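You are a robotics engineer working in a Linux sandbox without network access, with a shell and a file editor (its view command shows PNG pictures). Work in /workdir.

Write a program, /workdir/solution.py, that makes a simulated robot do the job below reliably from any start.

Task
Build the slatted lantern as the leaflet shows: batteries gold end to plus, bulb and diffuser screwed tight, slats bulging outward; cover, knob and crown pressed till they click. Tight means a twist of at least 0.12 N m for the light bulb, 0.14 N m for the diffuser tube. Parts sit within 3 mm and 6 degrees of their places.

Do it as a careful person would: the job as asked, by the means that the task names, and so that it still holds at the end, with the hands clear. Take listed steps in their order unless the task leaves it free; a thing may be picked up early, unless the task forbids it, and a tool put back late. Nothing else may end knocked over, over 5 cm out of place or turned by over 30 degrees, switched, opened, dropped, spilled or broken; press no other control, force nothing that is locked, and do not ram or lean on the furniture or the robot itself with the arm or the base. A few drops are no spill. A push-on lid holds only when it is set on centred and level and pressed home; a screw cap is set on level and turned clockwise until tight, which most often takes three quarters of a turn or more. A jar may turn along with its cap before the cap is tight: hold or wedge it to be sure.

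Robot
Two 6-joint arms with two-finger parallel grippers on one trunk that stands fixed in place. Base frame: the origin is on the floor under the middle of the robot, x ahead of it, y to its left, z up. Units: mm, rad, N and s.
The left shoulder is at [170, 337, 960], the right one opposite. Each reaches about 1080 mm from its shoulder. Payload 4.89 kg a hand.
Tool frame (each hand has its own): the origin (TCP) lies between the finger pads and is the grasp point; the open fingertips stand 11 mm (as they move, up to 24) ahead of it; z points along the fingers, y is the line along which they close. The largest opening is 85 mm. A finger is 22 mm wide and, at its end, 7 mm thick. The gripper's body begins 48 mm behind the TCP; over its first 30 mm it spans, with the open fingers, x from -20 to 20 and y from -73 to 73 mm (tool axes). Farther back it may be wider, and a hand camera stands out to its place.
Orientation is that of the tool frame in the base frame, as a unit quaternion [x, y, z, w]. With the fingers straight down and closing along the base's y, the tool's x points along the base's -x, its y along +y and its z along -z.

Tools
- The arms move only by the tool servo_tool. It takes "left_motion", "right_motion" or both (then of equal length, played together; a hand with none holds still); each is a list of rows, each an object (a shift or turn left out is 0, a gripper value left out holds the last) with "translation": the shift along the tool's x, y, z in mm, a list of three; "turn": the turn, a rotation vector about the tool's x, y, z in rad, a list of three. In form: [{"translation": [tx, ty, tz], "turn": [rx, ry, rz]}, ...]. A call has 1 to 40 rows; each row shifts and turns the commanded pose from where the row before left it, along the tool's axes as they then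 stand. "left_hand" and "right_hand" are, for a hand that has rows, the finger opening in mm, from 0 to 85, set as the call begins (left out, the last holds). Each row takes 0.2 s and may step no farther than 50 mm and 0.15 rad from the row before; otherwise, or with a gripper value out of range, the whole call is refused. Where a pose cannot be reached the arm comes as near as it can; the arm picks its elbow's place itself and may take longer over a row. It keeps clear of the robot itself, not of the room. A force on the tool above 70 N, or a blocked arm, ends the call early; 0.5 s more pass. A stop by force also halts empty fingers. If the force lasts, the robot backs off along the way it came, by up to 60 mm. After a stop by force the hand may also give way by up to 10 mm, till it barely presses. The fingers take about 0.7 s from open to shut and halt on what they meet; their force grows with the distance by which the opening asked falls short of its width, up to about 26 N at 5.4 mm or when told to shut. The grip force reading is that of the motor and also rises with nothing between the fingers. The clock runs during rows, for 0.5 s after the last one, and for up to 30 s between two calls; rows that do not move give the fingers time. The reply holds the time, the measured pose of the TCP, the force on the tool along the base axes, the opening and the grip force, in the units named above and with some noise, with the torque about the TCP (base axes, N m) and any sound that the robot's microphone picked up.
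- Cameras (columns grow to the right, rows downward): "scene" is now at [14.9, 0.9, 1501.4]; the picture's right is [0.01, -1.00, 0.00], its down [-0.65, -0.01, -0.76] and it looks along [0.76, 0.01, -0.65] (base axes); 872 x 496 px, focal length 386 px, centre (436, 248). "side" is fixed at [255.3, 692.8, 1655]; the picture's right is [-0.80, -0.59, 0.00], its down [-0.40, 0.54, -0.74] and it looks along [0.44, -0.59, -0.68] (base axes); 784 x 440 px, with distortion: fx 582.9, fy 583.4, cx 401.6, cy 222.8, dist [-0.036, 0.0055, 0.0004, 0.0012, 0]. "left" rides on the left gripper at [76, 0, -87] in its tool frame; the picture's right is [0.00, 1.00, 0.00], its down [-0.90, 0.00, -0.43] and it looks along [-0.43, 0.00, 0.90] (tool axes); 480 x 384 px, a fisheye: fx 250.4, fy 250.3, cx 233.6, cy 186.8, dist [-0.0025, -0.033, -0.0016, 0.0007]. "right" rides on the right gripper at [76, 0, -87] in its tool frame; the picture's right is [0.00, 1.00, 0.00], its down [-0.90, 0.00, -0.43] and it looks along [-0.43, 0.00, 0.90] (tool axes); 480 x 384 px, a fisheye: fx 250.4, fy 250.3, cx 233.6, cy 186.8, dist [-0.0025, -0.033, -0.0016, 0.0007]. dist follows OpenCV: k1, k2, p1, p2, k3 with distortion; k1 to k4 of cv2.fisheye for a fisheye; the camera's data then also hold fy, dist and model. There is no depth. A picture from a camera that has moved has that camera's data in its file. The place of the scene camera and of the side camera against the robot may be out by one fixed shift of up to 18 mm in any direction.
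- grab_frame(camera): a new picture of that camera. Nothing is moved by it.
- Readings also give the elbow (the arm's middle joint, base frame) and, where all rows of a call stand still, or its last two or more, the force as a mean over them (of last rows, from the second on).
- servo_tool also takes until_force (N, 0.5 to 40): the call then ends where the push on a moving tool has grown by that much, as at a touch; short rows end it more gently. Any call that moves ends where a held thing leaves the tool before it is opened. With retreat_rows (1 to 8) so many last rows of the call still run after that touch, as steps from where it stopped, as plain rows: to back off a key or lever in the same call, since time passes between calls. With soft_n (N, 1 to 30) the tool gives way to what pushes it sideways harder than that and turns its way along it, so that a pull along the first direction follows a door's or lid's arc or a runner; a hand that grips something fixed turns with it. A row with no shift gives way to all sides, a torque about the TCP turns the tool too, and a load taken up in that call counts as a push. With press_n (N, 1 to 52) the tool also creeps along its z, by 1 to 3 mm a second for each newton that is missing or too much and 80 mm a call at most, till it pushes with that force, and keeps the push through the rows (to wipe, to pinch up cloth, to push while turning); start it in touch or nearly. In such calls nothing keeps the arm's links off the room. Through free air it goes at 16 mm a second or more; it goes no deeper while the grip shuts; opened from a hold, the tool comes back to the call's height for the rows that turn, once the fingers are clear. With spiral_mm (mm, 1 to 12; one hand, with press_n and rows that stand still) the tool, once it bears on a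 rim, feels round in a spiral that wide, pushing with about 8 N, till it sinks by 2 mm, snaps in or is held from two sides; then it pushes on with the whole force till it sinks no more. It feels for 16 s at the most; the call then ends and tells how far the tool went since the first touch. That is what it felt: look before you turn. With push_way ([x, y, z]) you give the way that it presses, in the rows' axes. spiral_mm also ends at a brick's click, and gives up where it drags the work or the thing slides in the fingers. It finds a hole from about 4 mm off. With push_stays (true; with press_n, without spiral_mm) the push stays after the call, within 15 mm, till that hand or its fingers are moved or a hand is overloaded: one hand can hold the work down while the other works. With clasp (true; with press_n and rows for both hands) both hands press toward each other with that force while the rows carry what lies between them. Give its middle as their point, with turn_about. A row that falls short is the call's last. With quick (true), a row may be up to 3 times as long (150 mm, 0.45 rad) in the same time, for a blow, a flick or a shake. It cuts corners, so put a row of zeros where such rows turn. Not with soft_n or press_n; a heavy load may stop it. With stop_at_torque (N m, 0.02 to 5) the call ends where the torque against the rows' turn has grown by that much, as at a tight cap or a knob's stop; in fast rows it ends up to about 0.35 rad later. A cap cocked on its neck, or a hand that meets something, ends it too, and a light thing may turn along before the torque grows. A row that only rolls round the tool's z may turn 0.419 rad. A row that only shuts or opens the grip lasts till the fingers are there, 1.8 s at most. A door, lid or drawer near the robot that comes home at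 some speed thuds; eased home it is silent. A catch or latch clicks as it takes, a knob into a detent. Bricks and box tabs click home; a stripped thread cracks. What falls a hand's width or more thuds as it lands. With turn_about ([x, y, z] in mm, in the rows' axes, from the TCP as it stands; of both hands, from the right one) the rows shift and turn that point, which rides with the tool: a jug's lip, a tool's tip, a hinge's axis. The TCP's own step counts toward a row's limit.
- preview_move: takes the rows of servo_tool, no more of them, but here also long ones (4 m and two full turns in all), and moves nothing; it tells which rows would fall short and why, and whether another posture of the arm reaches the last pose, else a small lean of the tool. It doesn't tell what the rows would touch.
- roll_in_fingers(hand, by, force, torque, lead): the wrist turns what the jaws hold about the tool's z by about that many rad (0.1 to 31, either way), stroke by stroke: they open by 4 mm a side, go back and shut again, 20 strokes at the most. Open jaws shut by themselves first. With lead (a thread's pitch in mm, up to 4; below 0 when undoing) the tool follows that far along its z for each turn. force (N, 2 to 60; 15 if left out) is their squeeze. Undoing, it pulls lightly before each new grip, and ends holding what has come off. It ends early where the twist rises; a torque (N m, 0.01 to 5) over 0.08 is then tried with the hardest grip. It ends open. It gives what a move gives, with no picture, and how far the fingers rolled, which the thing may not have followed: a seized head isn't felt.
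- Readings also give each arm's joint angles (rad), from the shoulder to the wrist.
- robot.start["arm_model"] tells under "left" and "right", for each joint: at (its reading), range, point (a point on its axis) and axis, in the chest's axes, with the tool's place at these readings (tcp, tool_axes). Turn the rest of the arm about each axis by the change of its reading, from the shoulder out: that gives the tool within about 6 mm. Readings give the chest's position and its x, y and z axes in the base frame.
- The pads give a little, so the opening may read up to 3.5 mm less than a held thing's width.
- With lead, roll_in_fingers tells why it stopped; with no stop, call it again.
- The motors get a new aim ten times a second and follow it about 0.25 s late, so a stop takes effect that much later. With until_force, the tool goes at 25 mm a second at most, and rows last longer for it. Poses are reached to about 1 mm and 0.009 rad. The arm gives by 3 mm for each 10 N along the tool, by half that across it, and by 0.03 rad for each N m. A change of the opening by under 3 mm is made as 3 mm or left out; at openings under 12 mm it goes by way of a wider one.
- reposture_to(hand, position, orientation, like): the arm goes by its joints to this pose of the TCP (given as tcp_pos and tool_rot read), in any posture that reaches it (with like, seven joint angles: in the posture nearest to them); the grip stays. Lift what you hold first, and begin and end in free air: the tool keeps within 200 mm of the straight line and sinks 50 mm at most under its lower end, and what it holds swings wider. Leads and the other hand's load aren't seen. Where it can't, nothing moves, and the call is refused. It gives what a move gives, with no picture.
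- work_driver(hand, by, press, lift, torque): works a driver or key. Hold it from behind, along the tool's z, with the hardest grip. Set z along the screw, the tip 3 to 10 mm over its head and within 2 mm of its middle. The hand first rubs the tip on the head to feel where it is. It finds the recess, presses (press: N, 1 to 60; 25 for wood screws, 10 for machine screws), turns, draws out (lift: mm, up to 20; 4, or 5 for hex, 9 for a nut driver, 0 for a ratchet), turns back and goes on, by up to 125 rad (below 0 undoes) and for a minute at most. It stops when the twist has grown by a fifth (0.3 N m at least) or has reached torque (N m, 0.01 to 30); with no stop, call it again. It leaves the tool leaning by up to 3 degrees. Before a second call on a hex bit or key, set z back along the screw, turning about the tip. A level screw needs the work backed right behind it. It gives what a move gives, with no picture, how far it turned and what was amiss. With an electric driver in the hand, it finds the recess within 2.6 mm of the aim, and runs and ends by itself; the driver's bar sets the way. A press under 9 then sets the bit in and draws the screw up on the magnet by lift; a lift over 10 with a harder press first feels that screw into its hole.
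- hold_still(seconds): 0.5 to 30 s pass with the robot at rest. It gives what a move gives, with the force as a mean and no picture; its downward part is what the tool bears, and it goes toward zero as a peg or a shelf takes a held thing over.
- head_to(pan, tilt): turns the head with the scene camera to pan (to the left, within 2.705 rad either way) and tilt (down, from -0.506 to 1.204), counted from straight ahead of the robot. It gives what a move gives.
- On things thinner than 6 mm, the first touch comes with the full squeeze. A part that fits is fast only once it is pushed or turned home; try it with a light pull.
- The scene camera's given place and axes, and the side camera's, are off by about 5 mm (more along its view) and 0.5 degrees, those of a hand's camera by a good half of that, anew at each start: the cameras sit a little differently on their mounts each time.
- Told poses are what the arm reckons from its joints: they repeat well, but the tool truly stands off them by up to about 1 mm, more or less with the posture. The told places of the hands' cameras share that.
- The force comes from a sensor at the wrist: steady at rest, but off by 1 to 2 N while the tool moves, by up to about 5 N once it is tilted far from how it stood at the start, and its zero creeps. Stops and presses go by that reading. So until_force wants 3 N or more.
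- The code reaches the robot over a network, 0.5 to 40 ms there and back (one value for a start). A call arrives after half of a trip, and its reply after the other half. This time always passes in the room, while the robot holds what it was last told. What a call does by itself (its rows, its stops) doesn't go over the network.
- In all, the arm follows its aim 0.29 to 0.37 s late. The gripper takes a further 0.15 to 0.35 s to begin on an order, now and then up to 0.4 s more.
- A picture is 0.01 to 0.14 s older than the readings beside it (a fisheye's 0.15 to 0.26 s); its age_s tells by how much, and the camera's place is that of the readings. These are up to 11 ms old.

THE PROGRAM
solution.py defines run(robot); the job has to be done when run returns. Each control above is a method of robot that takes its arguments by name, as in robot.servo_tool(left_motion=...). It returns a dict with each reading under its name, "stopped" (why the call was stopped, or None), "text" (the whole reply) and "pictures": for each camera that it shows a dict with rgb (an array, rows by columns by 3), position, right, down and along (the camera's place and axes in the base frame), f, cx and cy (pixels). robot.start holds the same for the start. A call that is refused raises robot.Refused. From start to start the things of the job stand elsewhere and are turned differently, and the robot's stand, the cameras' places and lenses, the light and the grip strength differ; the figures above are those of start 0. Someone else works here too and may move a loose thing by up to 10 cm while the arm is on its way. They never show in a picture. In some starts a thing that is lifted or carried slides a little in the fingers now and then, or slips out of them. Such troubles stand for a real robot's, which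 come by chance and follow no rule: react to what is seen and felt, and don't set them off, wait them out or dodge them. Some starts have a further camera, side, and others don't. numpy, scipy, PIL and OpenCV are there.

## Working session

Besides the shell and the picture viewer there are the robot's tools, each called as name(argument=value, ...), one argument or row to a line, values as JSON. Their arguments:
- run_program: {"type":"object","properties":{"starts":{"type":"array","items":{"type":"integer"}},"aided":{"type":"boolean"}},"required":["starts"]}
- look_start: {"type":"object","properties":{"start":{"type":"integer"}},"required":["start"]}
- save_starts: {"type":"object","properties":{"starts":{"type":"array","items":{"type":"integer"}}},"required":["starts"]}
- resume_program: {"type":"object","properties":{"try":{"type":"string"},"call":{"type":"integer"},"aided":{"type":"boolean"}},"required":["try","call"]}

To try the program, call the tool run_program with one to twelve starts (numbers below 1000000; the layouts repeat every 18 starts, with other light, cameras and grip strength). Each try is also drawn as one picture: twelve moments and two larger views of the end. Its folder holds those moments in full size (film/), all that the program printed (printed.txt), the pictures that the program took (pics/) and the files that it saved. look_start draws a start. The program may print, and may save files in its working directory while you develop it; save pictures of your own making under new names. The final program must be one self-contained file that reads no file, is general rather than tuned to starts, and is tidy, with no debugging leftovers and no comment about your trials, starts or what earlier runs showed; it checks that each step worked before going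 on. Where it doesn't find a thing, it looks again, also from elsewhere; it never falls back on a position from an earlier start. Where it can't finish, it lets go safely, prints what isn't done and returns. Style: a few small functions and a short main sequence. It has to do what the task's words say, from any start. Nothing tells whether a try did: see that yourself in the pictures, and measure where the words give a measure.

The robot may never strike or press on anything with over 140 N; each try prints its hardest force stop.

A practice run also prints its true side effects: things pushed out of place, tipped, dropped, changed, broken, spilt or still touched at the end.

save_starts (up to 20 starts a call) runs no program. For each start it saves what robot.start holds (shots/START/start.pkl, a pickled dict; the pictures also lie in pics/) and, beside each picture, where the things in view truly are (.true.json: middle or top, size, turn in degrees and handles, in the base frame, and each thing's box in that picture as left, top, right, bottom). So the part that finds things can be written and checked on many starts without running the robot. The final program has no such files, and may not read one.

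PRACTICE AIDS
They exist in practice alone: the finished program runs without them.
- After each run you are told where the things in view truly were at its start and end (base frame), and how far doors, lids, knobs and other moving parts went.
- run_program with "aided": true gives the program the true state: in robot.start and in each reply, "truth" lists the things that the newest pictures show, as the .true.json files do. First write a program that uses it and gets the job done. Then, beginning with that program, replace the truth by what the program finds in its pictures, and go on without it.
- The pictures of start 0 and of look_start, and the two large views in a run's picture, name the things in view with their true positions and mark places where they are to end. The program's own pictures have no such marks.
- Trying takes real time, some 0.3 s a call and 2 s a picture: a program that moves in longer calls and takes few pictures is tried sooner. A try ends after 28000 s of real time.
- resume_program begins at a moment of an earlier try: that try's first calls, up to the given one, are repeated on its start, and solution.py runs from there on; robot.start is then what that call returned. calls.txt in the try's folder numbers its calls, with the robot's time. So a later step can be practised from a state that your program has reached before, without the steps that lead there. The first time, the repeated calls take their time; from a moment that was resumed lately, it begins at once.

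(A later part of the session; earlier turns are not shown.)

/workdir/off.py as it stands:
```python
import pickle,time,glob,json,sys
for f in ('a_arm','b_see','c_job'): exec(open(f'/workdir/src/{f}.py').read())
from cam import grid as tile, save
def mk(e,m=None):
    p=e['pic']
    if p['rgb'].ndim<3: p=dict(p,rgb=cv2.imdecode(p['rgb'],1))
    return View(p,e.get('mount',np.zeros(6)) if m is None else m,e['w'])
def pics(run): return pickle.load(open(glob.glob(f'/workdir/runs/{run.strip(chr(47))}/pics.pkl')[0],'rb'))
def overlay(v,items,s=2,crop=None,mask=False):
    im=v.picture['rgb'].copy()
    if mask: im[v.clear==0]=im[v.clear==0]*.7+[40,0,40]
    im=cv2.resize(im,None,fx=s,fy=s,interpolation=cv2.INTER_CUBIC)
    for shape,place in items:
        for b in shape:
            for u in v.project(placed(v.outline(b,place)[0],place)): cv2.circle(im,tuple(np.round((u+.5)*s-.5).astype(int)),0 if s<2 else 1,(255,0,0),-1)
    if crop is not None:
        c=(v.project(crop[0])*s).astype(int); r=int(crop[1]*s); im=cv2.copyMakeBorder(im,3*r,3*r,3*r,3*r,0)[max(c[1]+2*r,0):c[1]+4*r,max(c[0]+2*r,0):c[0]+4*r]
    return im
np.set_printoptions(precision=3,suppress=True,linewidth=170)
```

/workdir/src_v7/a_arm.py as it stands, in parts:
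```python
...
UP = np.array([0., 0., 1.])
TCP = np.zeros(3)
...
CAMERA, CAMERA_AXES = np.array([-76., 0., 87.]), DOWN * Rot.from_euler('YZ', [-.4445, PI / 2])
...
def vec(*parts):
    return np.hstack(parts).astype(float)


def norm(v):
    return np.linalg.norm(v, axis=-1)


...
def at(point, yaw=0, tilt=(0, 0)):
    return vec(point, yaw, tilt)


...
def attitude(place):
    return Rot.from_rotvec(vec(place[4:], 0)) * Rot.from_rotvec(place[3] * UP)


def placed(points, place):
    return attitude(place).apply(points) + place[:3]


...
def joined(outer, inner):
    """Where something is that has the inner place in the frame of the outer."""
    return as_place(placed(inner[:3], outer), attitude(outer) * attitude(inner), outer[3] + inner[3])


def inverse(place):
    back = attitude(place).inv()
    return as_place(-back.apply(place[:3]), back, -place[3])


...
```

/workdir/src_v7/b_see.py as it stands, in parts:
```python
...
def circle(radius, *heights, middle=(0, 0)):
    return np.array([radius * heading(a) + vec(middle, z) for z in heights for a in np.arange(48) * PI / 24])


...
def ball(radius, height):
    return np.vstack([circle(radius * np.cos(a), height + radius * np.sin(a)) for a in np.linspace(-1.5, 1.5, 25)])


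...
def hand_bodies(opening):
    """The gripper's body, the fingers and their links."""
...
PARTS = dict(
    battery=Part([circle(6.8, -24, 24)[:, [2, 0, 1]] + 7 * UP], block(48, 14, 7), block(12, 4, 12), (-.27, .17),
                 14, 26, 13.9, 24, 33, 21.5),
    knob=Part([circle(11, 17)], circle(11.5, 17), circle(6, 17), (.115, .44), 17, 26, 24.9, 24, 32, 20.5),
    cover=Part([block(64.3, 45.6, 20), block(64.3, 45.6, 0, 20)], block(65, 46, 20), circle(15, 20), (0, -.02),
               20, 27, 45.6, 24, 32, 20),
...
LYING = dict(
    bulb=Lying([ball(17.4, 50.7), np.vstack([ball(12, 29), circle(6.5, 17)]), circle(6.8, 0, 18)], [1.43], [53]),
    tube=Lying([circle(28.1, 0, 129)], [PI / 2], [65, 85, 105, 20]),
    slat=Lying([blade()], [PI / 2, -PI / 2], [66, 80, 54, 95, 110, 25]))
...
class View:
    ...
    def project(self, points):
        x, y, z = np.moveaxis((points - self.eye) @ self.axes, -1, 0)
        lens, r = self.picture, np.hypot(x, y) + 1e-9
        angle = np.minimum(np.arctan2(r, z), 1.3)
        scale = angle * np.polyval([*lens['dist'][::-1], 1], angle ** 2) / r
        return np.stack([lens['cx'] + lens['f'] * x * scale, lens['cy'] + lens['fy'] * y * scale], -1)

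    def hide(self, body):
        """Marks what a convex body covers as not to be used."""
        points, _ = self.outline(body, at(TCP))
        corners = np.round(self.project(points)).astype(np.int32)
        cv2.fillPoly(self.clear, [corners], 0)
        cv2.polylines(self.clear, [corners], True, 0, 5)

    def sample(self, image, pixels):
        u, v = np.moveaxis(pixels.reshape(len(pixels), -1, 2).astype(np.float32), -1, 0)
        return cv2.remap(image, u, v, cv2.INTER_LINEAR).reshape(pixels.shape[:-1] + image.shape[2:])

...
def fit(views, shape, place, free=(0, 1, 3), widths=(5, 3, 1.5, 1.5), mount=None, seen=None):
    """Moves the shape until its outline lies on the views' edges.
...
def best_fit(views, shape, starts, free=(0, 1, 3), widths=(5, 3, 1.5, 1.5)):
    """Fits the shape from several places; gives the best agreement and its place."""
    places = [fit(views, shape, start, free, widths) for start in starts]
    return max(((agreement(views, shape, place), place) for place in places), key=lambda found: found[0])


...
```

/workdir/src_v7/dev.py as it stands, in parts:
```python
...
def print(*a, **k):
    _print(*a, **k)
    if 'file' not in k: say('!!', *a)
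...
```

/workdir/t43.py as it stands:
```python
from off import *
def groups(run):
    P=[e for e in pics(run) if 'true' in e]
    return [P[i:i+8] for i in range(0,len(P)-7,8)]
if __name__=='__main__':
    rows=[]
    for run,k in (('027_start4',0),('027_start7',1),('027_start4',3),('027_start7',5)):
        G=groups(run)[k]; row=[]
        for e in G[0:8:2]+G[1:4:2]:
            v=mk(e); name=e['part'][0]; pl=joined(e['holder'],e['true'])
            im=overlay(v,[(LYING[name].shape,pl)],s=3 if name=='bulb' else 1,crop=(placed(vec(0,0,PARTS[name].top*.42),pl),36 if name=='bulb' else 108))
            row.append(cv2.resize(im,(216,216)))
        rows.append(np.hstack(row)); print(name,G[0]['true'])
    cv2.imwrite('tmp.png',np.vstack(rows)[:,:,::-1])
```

View /workdir/tmp.png

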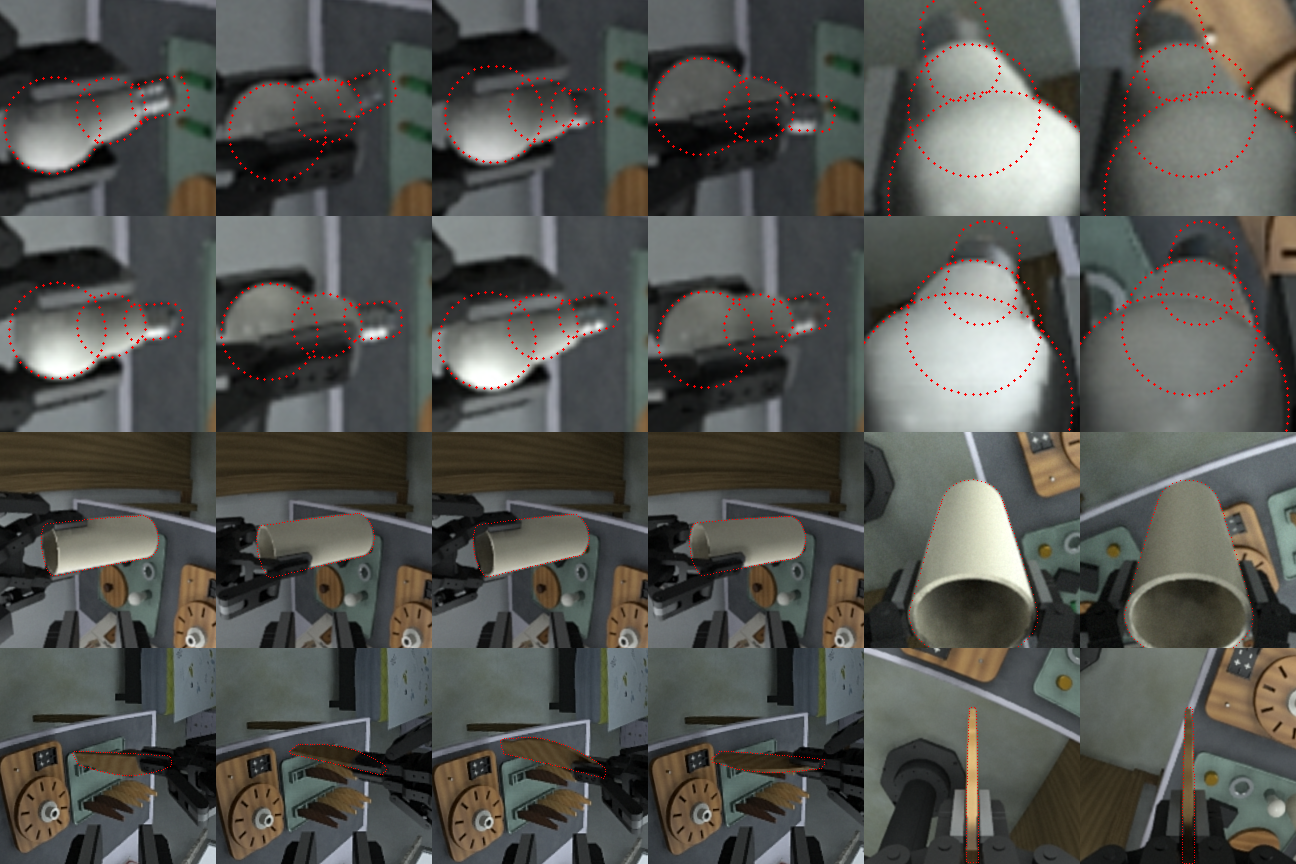

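```bash
cd /workdir; cat > t44.py <<'EOF'
from t43 import *
def inhand(e):
    v=mk(e); H=e['holder']; v.eye,v.axes=placed(v.eye,inverse(H)),attitude(H).inv().as_matrix()@v.axes
    if not e['own']:
        for b in hand_bodies(e['hw']): v.hide(b)
    return v
def leant(spot,z,step,n):
    r=np.arange(-n,n+1)*step
    return [joined(joined(spot,at(z*UP,0,(a,b))),at(-z*UP)) for a in r for b in r]
CAP=float(sys.argv[1]) if len(sys.argv)>1 else 0
SH=dict(bulb=[ball(17.4, 50.7), np.vstack([ball(12, 29), circle(6.5, 17)]), circle(6.8, CAP, 18)],tube=PARTS['tube'].shape)
if __name__=='__main__':
  for s in (2,4,7,61):
    for G in groups(f'027_start{s}'):
        name=G[0]['part'][0]
        if name=='slat': continue
        true=G[0]['true']; hold=PARTS[name].hold; out=[]
        for idx in ((1,),(3,),(1,5),(3,7),(1,3,5,7)):
            V=[inhand(G[i]) for i in idx]; t=time.time()
            sh,p=best_fit(V,SH[name],leant(at(-hold*UP),hold,*((.1,2) if name=='bulb' else (.06,1))),(0,1,2,4,5))
            out.append(f'{sh:.2f} {(p-true)[:3].round(1)}')
        print(s,name,true[:2].round(1),' | '.join(out),round(time.time()-t,1))
EOF
python3 t44.py 2.5
```

```text
2 bulb [-6.4 -8.7] 0.57 [ 3.  -0.8 -0. ] | 0.49 [ 4.3  0.5 -0.8] | 0.48 [ 2.9 -0.6  0.3] | 0.42 [ 2.6 -0.4  0.2] | 0.48 [ 2.7 -0.6  0.2] 1.3
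2 tube [-4.5 -0.6] 0.79 [-0.1  0.6 -0.3] | 0.90 [ 0.1  0.4 -0.7] | 0.77 [-0.2  0.5 -0.4] | 0.85 [-0.1  0.3 -0.6] | 0.82 [-0.2  0.3 -0.6] 0.6
2 tube [6.8 0.3] 0.79 [ 0.1 -0.5 -0. ] | 0.86 [ 0.2 -0.6  0. ] | 0.80 [-0.  -0.6 -0.1] | 0.75 [-0.4 -0.9  0.1] | 0.78 [-0.3 -0.8  0.1] 0.5
4 bulb [-5.8 -8.7] 0.55 [ 3.2 -1.4  0.9] | 0.50 [-2.1  2.7 -0.9] | 0.46 [ 1.8 -1.1  0.8] | 0.47 [ 1.8 -1.3  1.4] | 0.47 [ 1.9 -1.3  0.8] 1.3
4 bulb [6.  8.6] 0.59 [ 1.8 -0.4  1.2] | 0.47 [ 0.  -0.6  3.5] | 0.54 [ 1.3 -0.   0.9] | 0.49 [ 0.3 -1.2  0.1] | 0.51 [ 1.5 -0.   0.6] 1.3
4 bulb [-3.8 -1.6] 0.51 [ 2.3 -0.4  0.6] | 0.51 [-4.7 -2.6 -1.3] | 0.45 [ 1.8 -0.3  0.6] | 0.45 [-1.8 -1.9  0.3] | 0.45 [ 2.1 -0.3  0.3] 1.3
4 tube [-3.4  0.4] 0.84 [ 0.  -0.4 -0. ] | 0.89 [ 0.2 -0.4 -0.2] | 0.86 [ 0.2 -0.5 -0.3] | 0.83 [ 0.1 -0.4 -0.2] | 0.86 [ 0.2 -0.4 -0.2] 0.5
4 tube [-10.5  -0.1] 0.89 [ 0.5  0.6 -0.6] | 0.85 [ 0.6 -0.1 -0.2] | 0.68 [ 0.5  0.4 -0.1] | 0.89 [ 0.5  0.1 -0.1] | 0.83 [ 0.5  0.1 -0.2] 0.5
7 bulb [6.2 4.9] 0.53 [ 2.  -1.4  1. ] | 0.51 [-8.1  7.7  0.9] | 0.50 [ 2.2 -0.4  0.4] | 0.50 [ 1.2 -2.   0. ] | 0.50 [ 2.1 -0.4  0.3] 1.4
7 bulb [1.2 5.1] 0.49 [ 0.4 -0.3  0.8] | 0.47 [-12.1   6.5   2.2] | 0.47 [-0.5  3.3  1.1] | 0.44 [-0.2  4.2 -0.3] | 0.45 [-0.9  3.4  0.2] 1.4
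7 bulb [-4.1  7.8] 0.47 [2.  0.9 0.4] | 0.44 [-0.7 -0.6 -0.2] | 0.49 [-0.2  0.3  0.4] | 0.44 [ 1.8  3.  -1.1] | 0.43 [-0.6 -1.1 -0.3] 1.4
7 tube [-10.9  -0.1] 0.69 [ 0.9 -0.5 -0.6] | 0.75 [ 0.5  0.4 -0.6] | 0.70 [ 0.9 -0.5 -0.7] | 0.61 [ 1.5 -0.1 -0.9] | 0.70 [ 1.4  0.1 -0.8] 0.6
7 tube [-7.8 -0.2] 0.72 [ 0.4 -0.1 -0.4] | 0.80 [ 0.2  0.1 -0.9] | 0.76 [ 0.5 -0.1 -0.5] | 0.74 [ 1.1  0.5 -0.7] | 0.75 [ 0.7  0.1 -0.4] 0.6
61 bulb [-6.1 -9.4] 0.46 [11.6  0.9  0.5] | 0.48 [-2.  -1.8 -1.5] | 0.43 [ 3.1 -1.7  0.5] | 0.44 [ 2.1 -0.8  0.9] | 0.43 [ 2.3 -0.8  0.6] 1.4
61 tube [-13.7   0.7] 0.71 [ 1.2 -1.2  0.7] | 0.85 [ 0.3 -1.1 -0.2] | 0.78 [ 1.1 -0.9 -0.4] | 0.57 [ 1.7 -0.4 -0.9] | 0.65 [ 1.2 -0.8 -0.6] 0.6
61 tube [-8.7  0. ] 0.76 [ 1.3 -0.   0.4] | 0.82 [ 0.7 -0.2  0. ] | 0.70 [ 0.9 -0.1 -0.2] | 0.60 [ 1.3  0.1 -0.3] | 0.66 [ 1.  -0.1 -0.2] 0.6
```

```bash
cd /workdir; cat > t45.py <<'EOF'
from t44 import *
rows=[]
for run,k in (('027_start4',0),('027_start4',1),('027_start7',1),('027_start7',2)):
    G=groups(run)[k]; row=[]
    for e in G[1:8:2]:
        v=inhand(e); pl=e['true']
        row.append(overlay(v,[(SH['bulb'][:2],pl)] if e is G[1] else [],s=4,crop=(placed(vec(0,0,22),pl),40)))
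    rows.append(np.hstack(row))
cv2.imwrite('tmp.png',np.vstack(rows)[:,:,::-1])
EOF
python3 t45.py
```

```text
(no output)
```

View /workdir/tmp.png

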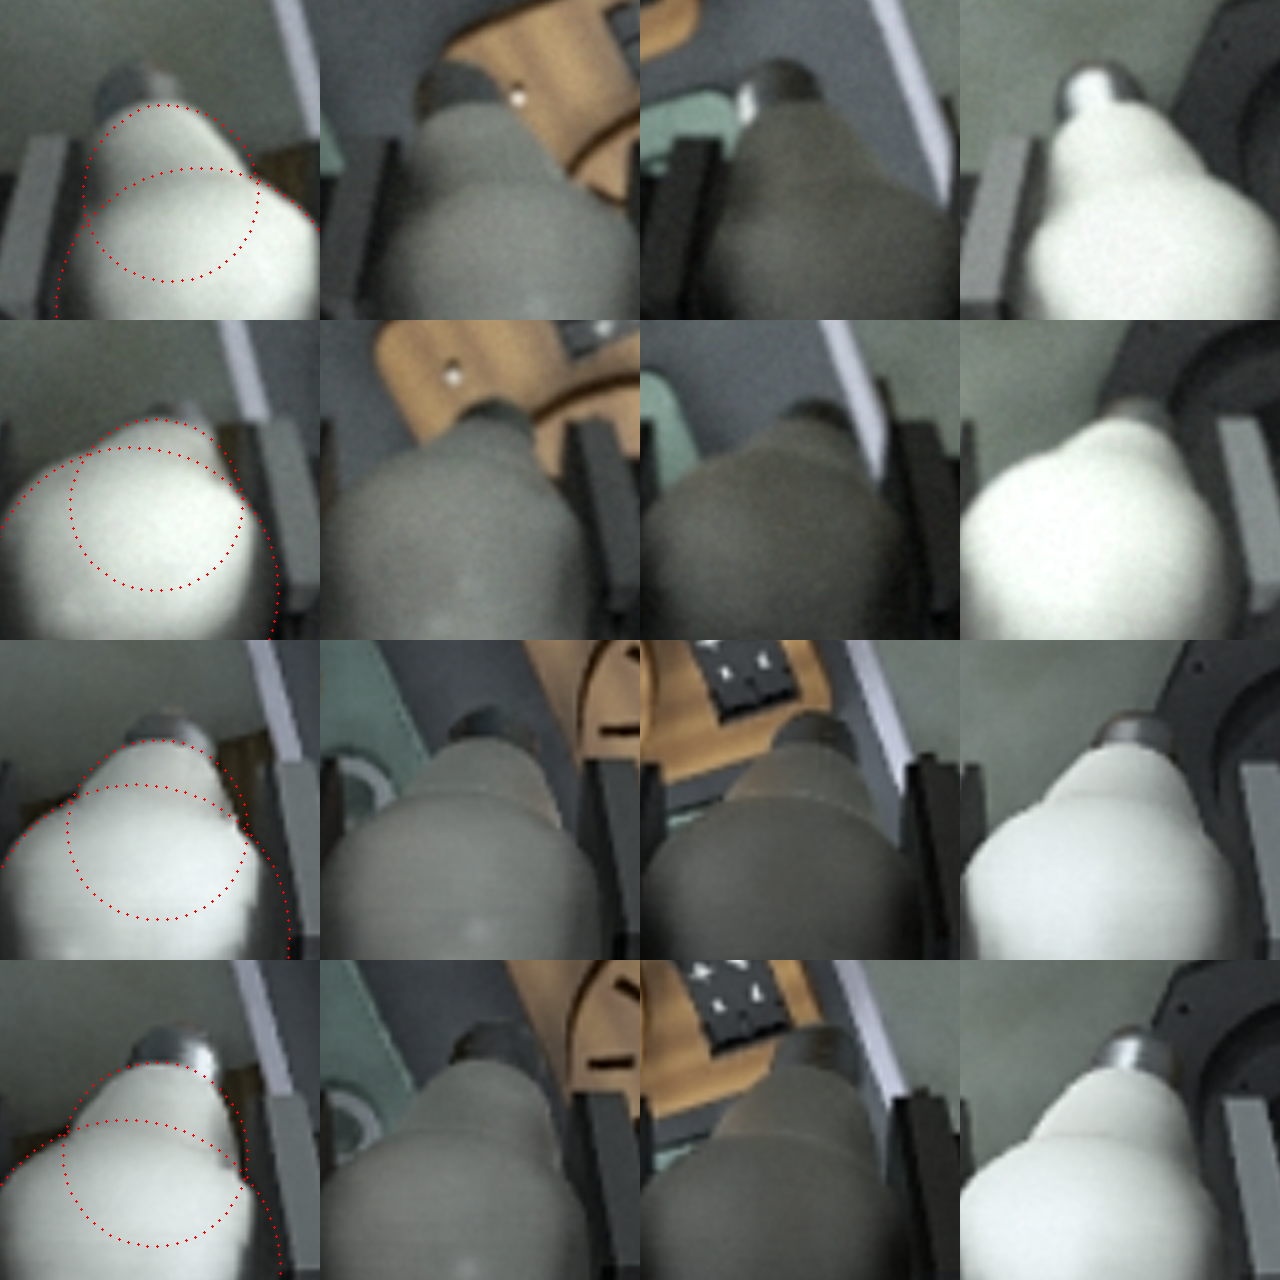

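```bash
cd /workdir; cat > t46.py <<'EOF'
from t44 import *
G_=ball(17.4, 50.7); N_=np.vstack([ball(12, 29), circle(6.5, 17)])
N2=np.vstack([circle(11.3, 29), circle(6.5, 17)])
VAR={'nocap':[G_,N_],'cap5':[G_,N_,circle(6.8,5,18)],'cap6.5':[G_,N_,circle(6.8,6.5,18)],'neck2x':[G_,N_,N_]}
data=[(s,G) for s in (2,4,7,61) for G in groups(f'027_start{s}') if G[0]['part'][0]=='bulb']
for k,shape in VAR.items():
  print(k)
  for s,G in data:
    true=G[0]['true']; out=[]
    for idx in ((1,7),(3,5),(1,3,5,7)):
        V=[inhand(G[i]) for i in idx]
        sh,p=best_fit(V,shape,leant(at(-48*UP),50.7,.08,3),(0,1,2,4,5),(3,2,1.5,1.5))
        out.append(f'{sh:.2f} {(p-true)[:3].round(1)}')
    print('  ',s,' | '.join(out))
EOF
python3 t46.py
```

```text
nocap
   2 0.61 [22.4 17.8  3.4] | 0.51 [-1.4 -2.4  0.5] | 0.53 [-1.2 -2.8  1. ]
   4 0.57 [-1.2 -3.1  1.6] | 0.51 [-1.1 -3.2  2. ] | 0.54 [-1.3 -3.   1.8]
   4 0.67 [0.  1.7 0.8] | 0.53 [-0.5  0.5  0.3] | 0.60 [-0.1  1.9  0.6]
   4 0.50 [-1.8  2.   1.1] | 0.47 [-4.3 -5.4  1.6] | 0.49 [-1.8  2.5  0.9]
   7 0.62 [ 10.4 -13.9   3.3] | 0.60 [ 0.4  1.8 -0.1] | 0.62 [ 10.5 -14.9   3. ]
   7 0.56 [ 15.  -12.7   2.9] | 0.54 [-0.6  2.9 -0.4] | 0.56 [-1.2  3.8  0.3]
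   7 0.56 [-0.   2.2  0.4] | 0.44 [ 0.8  2.1 -0.1] | 0.51 [0.6 1.9 0.3]
   61 0.54 [-0.5 -3.   1.4] | 0.48 [-1.4 -1.8  1.2] | 0.53 [-0.8 -3.   1.4]
cap5
   2 0.49 [ 1.3 -0.8  0.4] | 0.47 [-1.2 -2.5  0.6] | 0.48 [-1.4 -2.6  1. ]
   4 0.50 [-1.2 -2.5  1.6] | 0.49 [-0.6 -1.7  1.9] | 0.50 [-0.5 -1.6  1.7]
   4 0.58 [0.4 0.3 0.7] | 0.50 [0.4 0.1 0.5] | 0.54 [0.4 0.2 0.5]
   4 0.47 [-0.5 -0.8  1.1] | 0.44 [ 0.2 -0.2  0.6] | 0.46 [ 0.2 -0.4  0.6]
   7 0.54 [ 0.7 -1.3  0.5] | 0.54 [ 1.  -0.4 -0.3] | 0.52 [ 0.9 -1.   0. ]
   7 0.49 [ 0.5 -0.9  0.5] | 0.50 [-7.8 -4.8 -0.4] | 0.47 [ 0.8 -0.2  0.3]
   7 0.51 [0.8 1.  0.1] | 0.43 [-0.2  0.5 -0.3] | 0.48 [0.8 0.6 0.1]
   61 0.48 [-0.3 -2.9  1.4] | 0.43 [-0.8 -1.   1.1] | 0.44 [-0.3 -2.5  1.4]
cap6.5
   2 0.50 [-2.6 -3.5  1.5] | 0.48 [-1.2 -2.   0.5] | 0.47 [-1.3 -1.2  0.8]
   4 0.54 [-1.6 -1.8  1.5] | 0.48 [-1.4 -1.9  1.7] | 0.52 [-1.5 -2.   1.7]
   4 0.58 [-0.2  1.6  0.7] | 0.50 [-0.2  0.3  0.3] | 0.52 [-0.2  0.4  0.4]
   4 0.46 [-1.6 -1.7  1.2] | 0.45 [-1.  -0.3  0.6] | 0.47 [-1.1 -0.6  0.7]
   7 0.54 [ 10.9 -15.2   3.9] | 0.53 [ 0.4 -0.3 -0.4] | 0.53 [ 0.5 -1.1 -0.1]
   7 0.51 [ 0.1 -0.8  0.5] | 0.49 [-3.8 -4.3 -0.9] | 0.48 [ 0.1 -0.6  0.1]
   7 0.53 [ 0.4  0.4 -0. ] | 0.44 [ 0.2  0.6 -0.4] | 0.48 [ 0.2  0.6 -0.1]
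   61 0.49 [-0.8 -2.3  1.3] | 0.45 [-1.4 -1.2  1.1] | 0.48 [-1.2 -1.3  1.2]
neck2x
   2 0.57 [22.4 18.   3.7] | 0.47 [-1.8 -2.   0.4] | 0.48 [-1.3 -2.7  0.9]
   4 0.52 [-1.2 -3.1  1.6] | 0.47 [-1.2 -3.2  1.6] | 0.50 [-1.3 -3.   1.6]
   4 0.63 [0.5 1.2 1. ] | 0.46 [-0.4  0.6  0.4] | 0.55 [-0.1  1.9  0.7]
   4 0.48 [-1.8  1.7  1. ] | 0.43 [-3.1 -4.3  1.5] | 0.45 [-1.8  1.7  0.4]
   7 0.58 [ 10.3 -13.8   3.3] | 0.52 [ 0.4  2.  -0.1] | 0.54 [ 10.5 -14.6   3. ]
   7 0.49 [ 15.  -12.9   2.9] | 0.48 [-2.5 -3.1 -0.2] | 0.48 [0.  1.  0.3]
   7 0.52 [0.7 1.8 0.2] | 0.40 [ 0.8  2.1 -0.2] | 0.45 [0.5 1.8 0.2]
   61 0.49 [-0.5 -3.   1.4] | 0.42 [-1.4 -1.8  1.2] | 0.47 [-0.8 -3.   1.4]
```

```bash
cd /workdir; cat > t47.py <<'EOF'
from t44 import *
acc=[];n=0
for d in sorted(glob.glob('runs/02[256]_start*')):
    if d.endswith('026_start61'): continue
    try: P=pics(d[5:])
    except Exception: continue
    E=[e for e in P if e['held'] and e['held'][0]=='bulb' and e['caller']=='bring']
    if len(E)!=2: continue
    e=E[1]; v=mk(e); pl=joined(e['place'],e['held'][3]); 
    # resample in the plane through the bulb's axis facing the camera
    H=e['place']; sp=e['held'][3]
    c=placed(vec(0,0,50.7),pl)
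    ys,zs=np.meshgrid(np.arange(-25,25.01,.125),np.arange(-12,45,.125))
    pts=placed(np.stack([0*ys+sp[0],ys,zs+sp[2]],-1).reshape(-1,3),H).reshape(ys.shape+(3,))
    im=v.sample(v.rgb,v.project(pts)); g=np.hypot(*[norm(np.gradient(cv2.GaussianBlur(im,(0,0),1.5),axis=k)) for k in (0,1)])
    acc.append((im,g)); n+=1
print(n)
im=np.mean([a[0] for a in acc],0); g=np.median([a[1] for a in acc],0); g=np.clip(g/np.percentile(g,99)*255,0,255)
eye=CAMERA-vec(0,0,-48)
def proj(p): 
    t=(0-eye[0])/(p[:,0]-eye[0]); q=eye+(p-eye)*t[:,None]; return np.stack([(q[:,1]+25)*8,(q[:,2]+12)*8],1)
out=[]
for base in (im,np.dstack([g]*3)):
    b=base.astype(np.uint8).copy()
    for body in [ball(17.4,50.7),np.vstack([ball(11.3,29),circle(6.5,17)]),circle(6.5,4.5,18)]:
        h=cv2.convexHull(proj(body).astype(np.float32))[:,0]
        for a,c in zip(h,np.roll(h,1,0)):
            for u in np.linspace(a,c,int(norm(a-c)/8)+1,endpoint=False): cv2.circle(b,tuple(u.round().astype(int)),1,(255,0,0),-1)
    out.append(b)
cv2.imwrite('tmp.png',cv2.resize(np.hstack(out),None,fx=1.5,fy=1.5)[:,:,::-1])
EOF
python3 t47.py
```

```text
29
```

View /workdir/tmp.png

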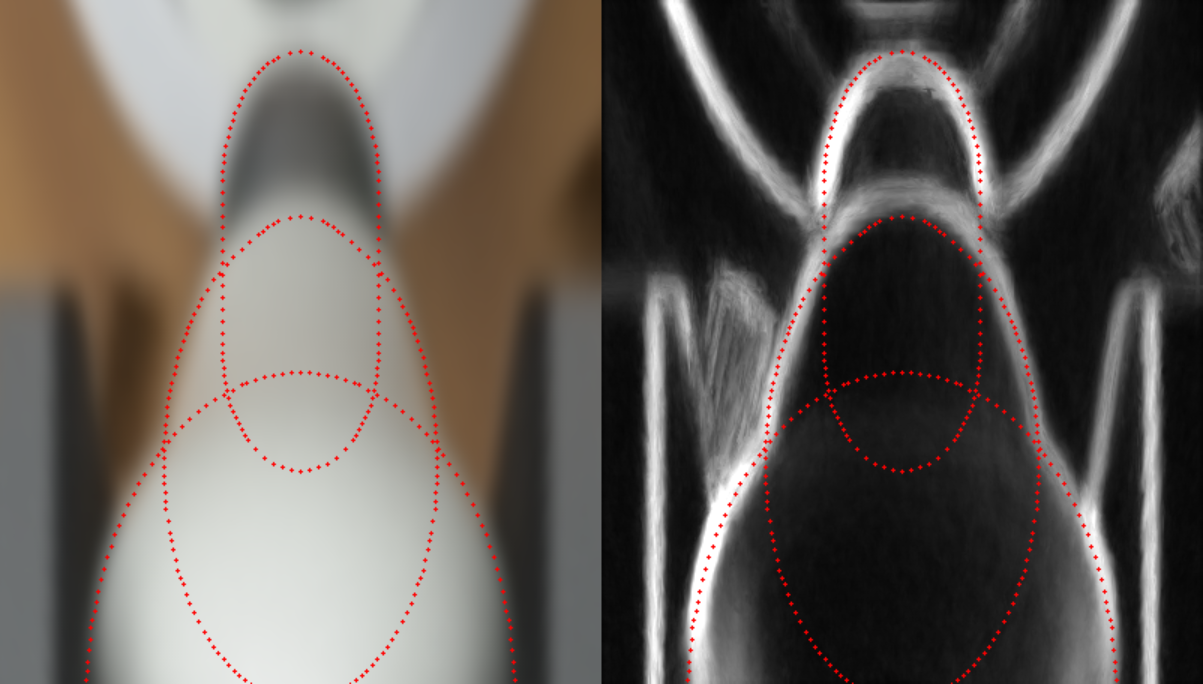

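```bash
cd /workdir; cat > t46.py <<'EOF'
from t44 import *
G_=ball(17.3, 50.7); N_=np.vstack([ball(11.3, 29), circle(7.5, 17)]); C_=circle(6.3,5.5,18)
data=[(s,G) for s in (2,4,7,61) for G in groups(f'027_start{s}') if G[0]['part'][0]=='bulb']
def measure(V,shape,z,hide):
    shape=[b-z*UP for b in shape]; r=np.arange(-3,4)*.08; c=at((z-48)*UP)
    if hide:
        c=fit(V,shape[:1],c,(0,2))
        for v in V: v.hide(placed(shape[0]*.9,c))
        sh,p=best_fit(V,shape[1:],[at(c[:3],0,(a,b)) for a in r for b in r],(4,5),(3,2,1.5,1.5))
    else: sh,p=best_fit(V,shape,[at(c[:3],0,(a,b)) for a in r for b in r],(0,2,4,5),(3,2,1.5,1.5))
    return sh,joined(p,at(-z*UP))
for hide in (0,1):
  print(hide)
  for s,G in data:
    true=G[0]['true']; out=[]
    for idx in ((1,7),(3,5),(1,3,5,7)):
        V=[inhand(G[i]) for i in idx]
        sh,p=measure(V,[G_,N_,C_],50.7,hide)
        out.append(f'{sh:.2f} {(p-true)[:3].round(1)}')
    print('  ',s,' | '.join(out))
EOF
python3 t46.py
```

```text
0
   2 0.52 [-0.3 -0.8  0.8] | 0.54 [-0.8 -1.2  0.5] | 0.53 [-0.5 -1.1  1. ]
   4 0.53 [-0.3 -0.8  2.2] | 0.52 [-0.1 -1.1  1. ] | 0.53 [-0.4 -1.2  1.7]
   4 0.59 [-0.8  0.3  1.1] | 0.48 [-0.9  0.3  0.9] | 0.55 [-0.8  0.4  0.9]
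   4 0.52 [-1.2  0.   1. ] | 0.49 [-0.6  0.   0.9] | 0.50 [-0.9 -0.1  1.2]
   7 0.56 [-0.2 -0.6  0.8] | 0.55 [-0.2  0.1  0. ] | 0.55 [-0.2 -0.4  0.4]
   7 0.58 [ 0.1 -0.4  1. ] | 0.50 [-0.   0.1  0.1] | 0.53 [0.  0.1 0.4]
   7 0.58 [ 1.3 -1.   0.2] | 0.47 [0.3 0.  0. ] | 0.51 [ 0.6 -0.1 -0.1]
   61 0.53 [-0.6 -1.6  1.3] | 0.46 [-0.2 -1.4  1.1] | 0.50 [-0.3 -1.6  1.2]
1
   2 0.53 [-0.3 -0.9  0.8] | 0.62 [-0.7 -1.2  0.5] | 0.61 [-0.5 -1.1  1. ]
   4 0.63 [-0.4 -1.2  2.3] | 0.57 [-0.4 -1.2  1. ] | 0.63 [-0.2 -0.9  1.8]
   4 0.71 [-0.9  0.5  1.1] | 0.63 [-0.8  0.3  0.6] | 0.69 [-0.8  0.4  0.8]
   4 0.62 [-0.8 -0.1  2. ] | 0.61 [-0.6  0.2  1.1] | 0.63 [-0.9 -0.   1.3]
   7 0.73 [-0.2 -0.6  0.8] | 0.69 [-0.3  0.   0.1] | 0.71 [-0.3 -0.4  0.5]
   7 0.68 [-0.2 -0.5  1.1] | 0.61 [ 0.2  0.3 -0.2] | 0.63 [-0.2 -0.2  0.6]
   7 0.63 [ 1.2 -0.9  0.2] | 0.50 [0.3 0.5 0.2] | 0.58 [ 0.5  0.  -0. ]
   61 0.57 [-0.3 -1.7  1.3] | 0.46 [-0.3 -1.2  1.1] | 0.53 [-0.3 -1.6  1.3]
```

```bash
cd /workdir; cat > t48.py <<'EOF'
from t44 import *
SH=dict(bulb=[ball(17.4, 50.7),np.vstack([ball(11.3, 29), circle(7.5, 17)]),circle(6.3,5.5,18)],tube=LYING['tube'].shape,slat=LYING['slat'].shape)
def measure(V,name,spot):
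    grip=at(PARTS[name].hold*UP); shape=[b-grip[:3] for b in SH[name]]; r=np.arange(-3,4)*.07
    starts=[joined(joined(spot,grip),at(TCP,0,(a,b))) for a in (r if name=='bulb' else [0]) for b in r]
    sh,p=best_fit(V,shape,starts,(0,1,2,4,5) if name=='bulb' else (0,2,5))
    return sh,joined(p,inverse(grip))
for s in (2,4,7,61):
  for G in groups(f'027_start{s}'):
    name=G[0]['part'][0]; true=G[0]['true']; out=[]
    for slide in (0,5,-12):
        V=[inhand(e) for e in G if e['own']!=(name=='slat')]; t=time.time()
        sh,p=measure(V,name,at(-(PARTS[name].hold+slide)*UP,true[3]))
        out.append(f'{sh:.2f} {(p-true)[:3].round(1)}')
    print('  ',s,name,' | '.join(out),round(time.time()-t,1))
EOF
python3 t48.py
```

```text
   2 bulb 0.54 [-0.4 -0.8  0.5] | 0.44 [ 4.4 -1.5 -9.7] | 0.28 [ 4.  12.4 14.6] 2.6
   2 tube 0.81 [-0.1  0.6 -0.6] | 0.74 [ 0.4  0.6 -3. ] | 0.81 [-0.1  0.6 -0.6] 0.2
   2 tube 0.68 [ 0.1 -0.3 -0.7] | 0.65 [ 0.8 -0.3 -3.3] | 0.67 [-1.3 -0.3  4.3] 0.2
   2 slat 0.76 [-1.  -0.3  3.2] | 0.77 [-1.1 -0.4  3.2] | 0.76 [-1.1 -0.4  3.2] 0.2
   4 bulb 0.54 [-0.4 -1.4  0.8] | 0.37 [ 5.1 -1.3 -9. ] | 0.32 [-1.4  8.7 22.8] 2.6
   4 bulb 0.54 [-0.6  0.3  0.4] | 0.34 [ 5.5 -2.5 -2. ] | 0.31 [-8.  -0.4 21.1] 2.5
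   4 bulb 0.55 [-0.7 -0.4  0.2] | 0.37 [ 3.6  0.4 -4.3] | 0.29 [ 7.3  4.8 21.9] 2.5
   4 tube 0.94 [ 0.1 -0.4 -0. ] | 0.91 [ 0.8 -0.4 -3.6] | 0.94 [ 0.1 -0.4  0.1] 0.2
   4 tube 0.94 [ 0.5  0.1 -0.4] | 0.89 [ 1.   0.1 -2.9] | 0.93 [ 0.5  0.1 -0.4] 0.2
   4 slat 0.79 [ 0.3 -0.4  2. ] | 0.80 [ 0.4 -0.4  2. ] | 0.80 [ 0.3 -0.3  2.1] 0.3
   7 bulb 0.56 [-0.  -0.5 -0.1] | 0.51 [-9.5  7.3  1.3] | 0.29 [-15.8  -0.6  21.4] 2.6
   7 bulb 0.54 [0.2 0.  0. ] | 0.35 [ 6.2 -1.7  1.5] | 0.26 [-12.4   0.4  18.6] 2.6
   7 bulb 0.51 [ 0.8 -0.3 -0.6] | 0.32 [ 6.3  0.7 -2. ] | 0.27 [-9.6  0.1 17.9] 2.6
   7 tube 0.76 [ 1.2  0.1 -1.1] | 0.73 [ 1.6  0.  -3.6] | 0.76 [ 1.3  0.  -1. ] 0.3
   7 tube 0.91 [ 0.7  0.2 -0.9] | 0.84 [ 1.2  0.2 -2.6] | 0.90 [ 0.7  0.2 -0.9] 0.3
   7 slat 0.86 [-0.3 -0.4  2.7] | 0.86 [-0.3 -0.4  2.7] | 0.86 [-0.3 -0.4  2.8] 0.2
   61 bulb 0.52 [-0.4 -1.3  0.9] | 0.43 [ 1.2 -2.5 -2.9] | 0.22 [-2.4  3.7 18.4] 2.7
   61 tube 0.79 [ 0.9 -0.7 -0.7] | 0.75 [ 0.9 -0.7 -2.7] | 0.80 [ 1.  -0.7 -0.6] 0.2
   61 tube 0.85 [1.2 0.1 0. ] | 0.80 [ 1.5 -0.1 -1.8] | 0.87 [1.2 0.  0.4] 0.3
   61 slat 0.79 [-1.6  0.6  3. ] | 0.79 [-1.6  0.7  3. ] | 0.78 [-1.6  0.7  3.1] 0.2
```

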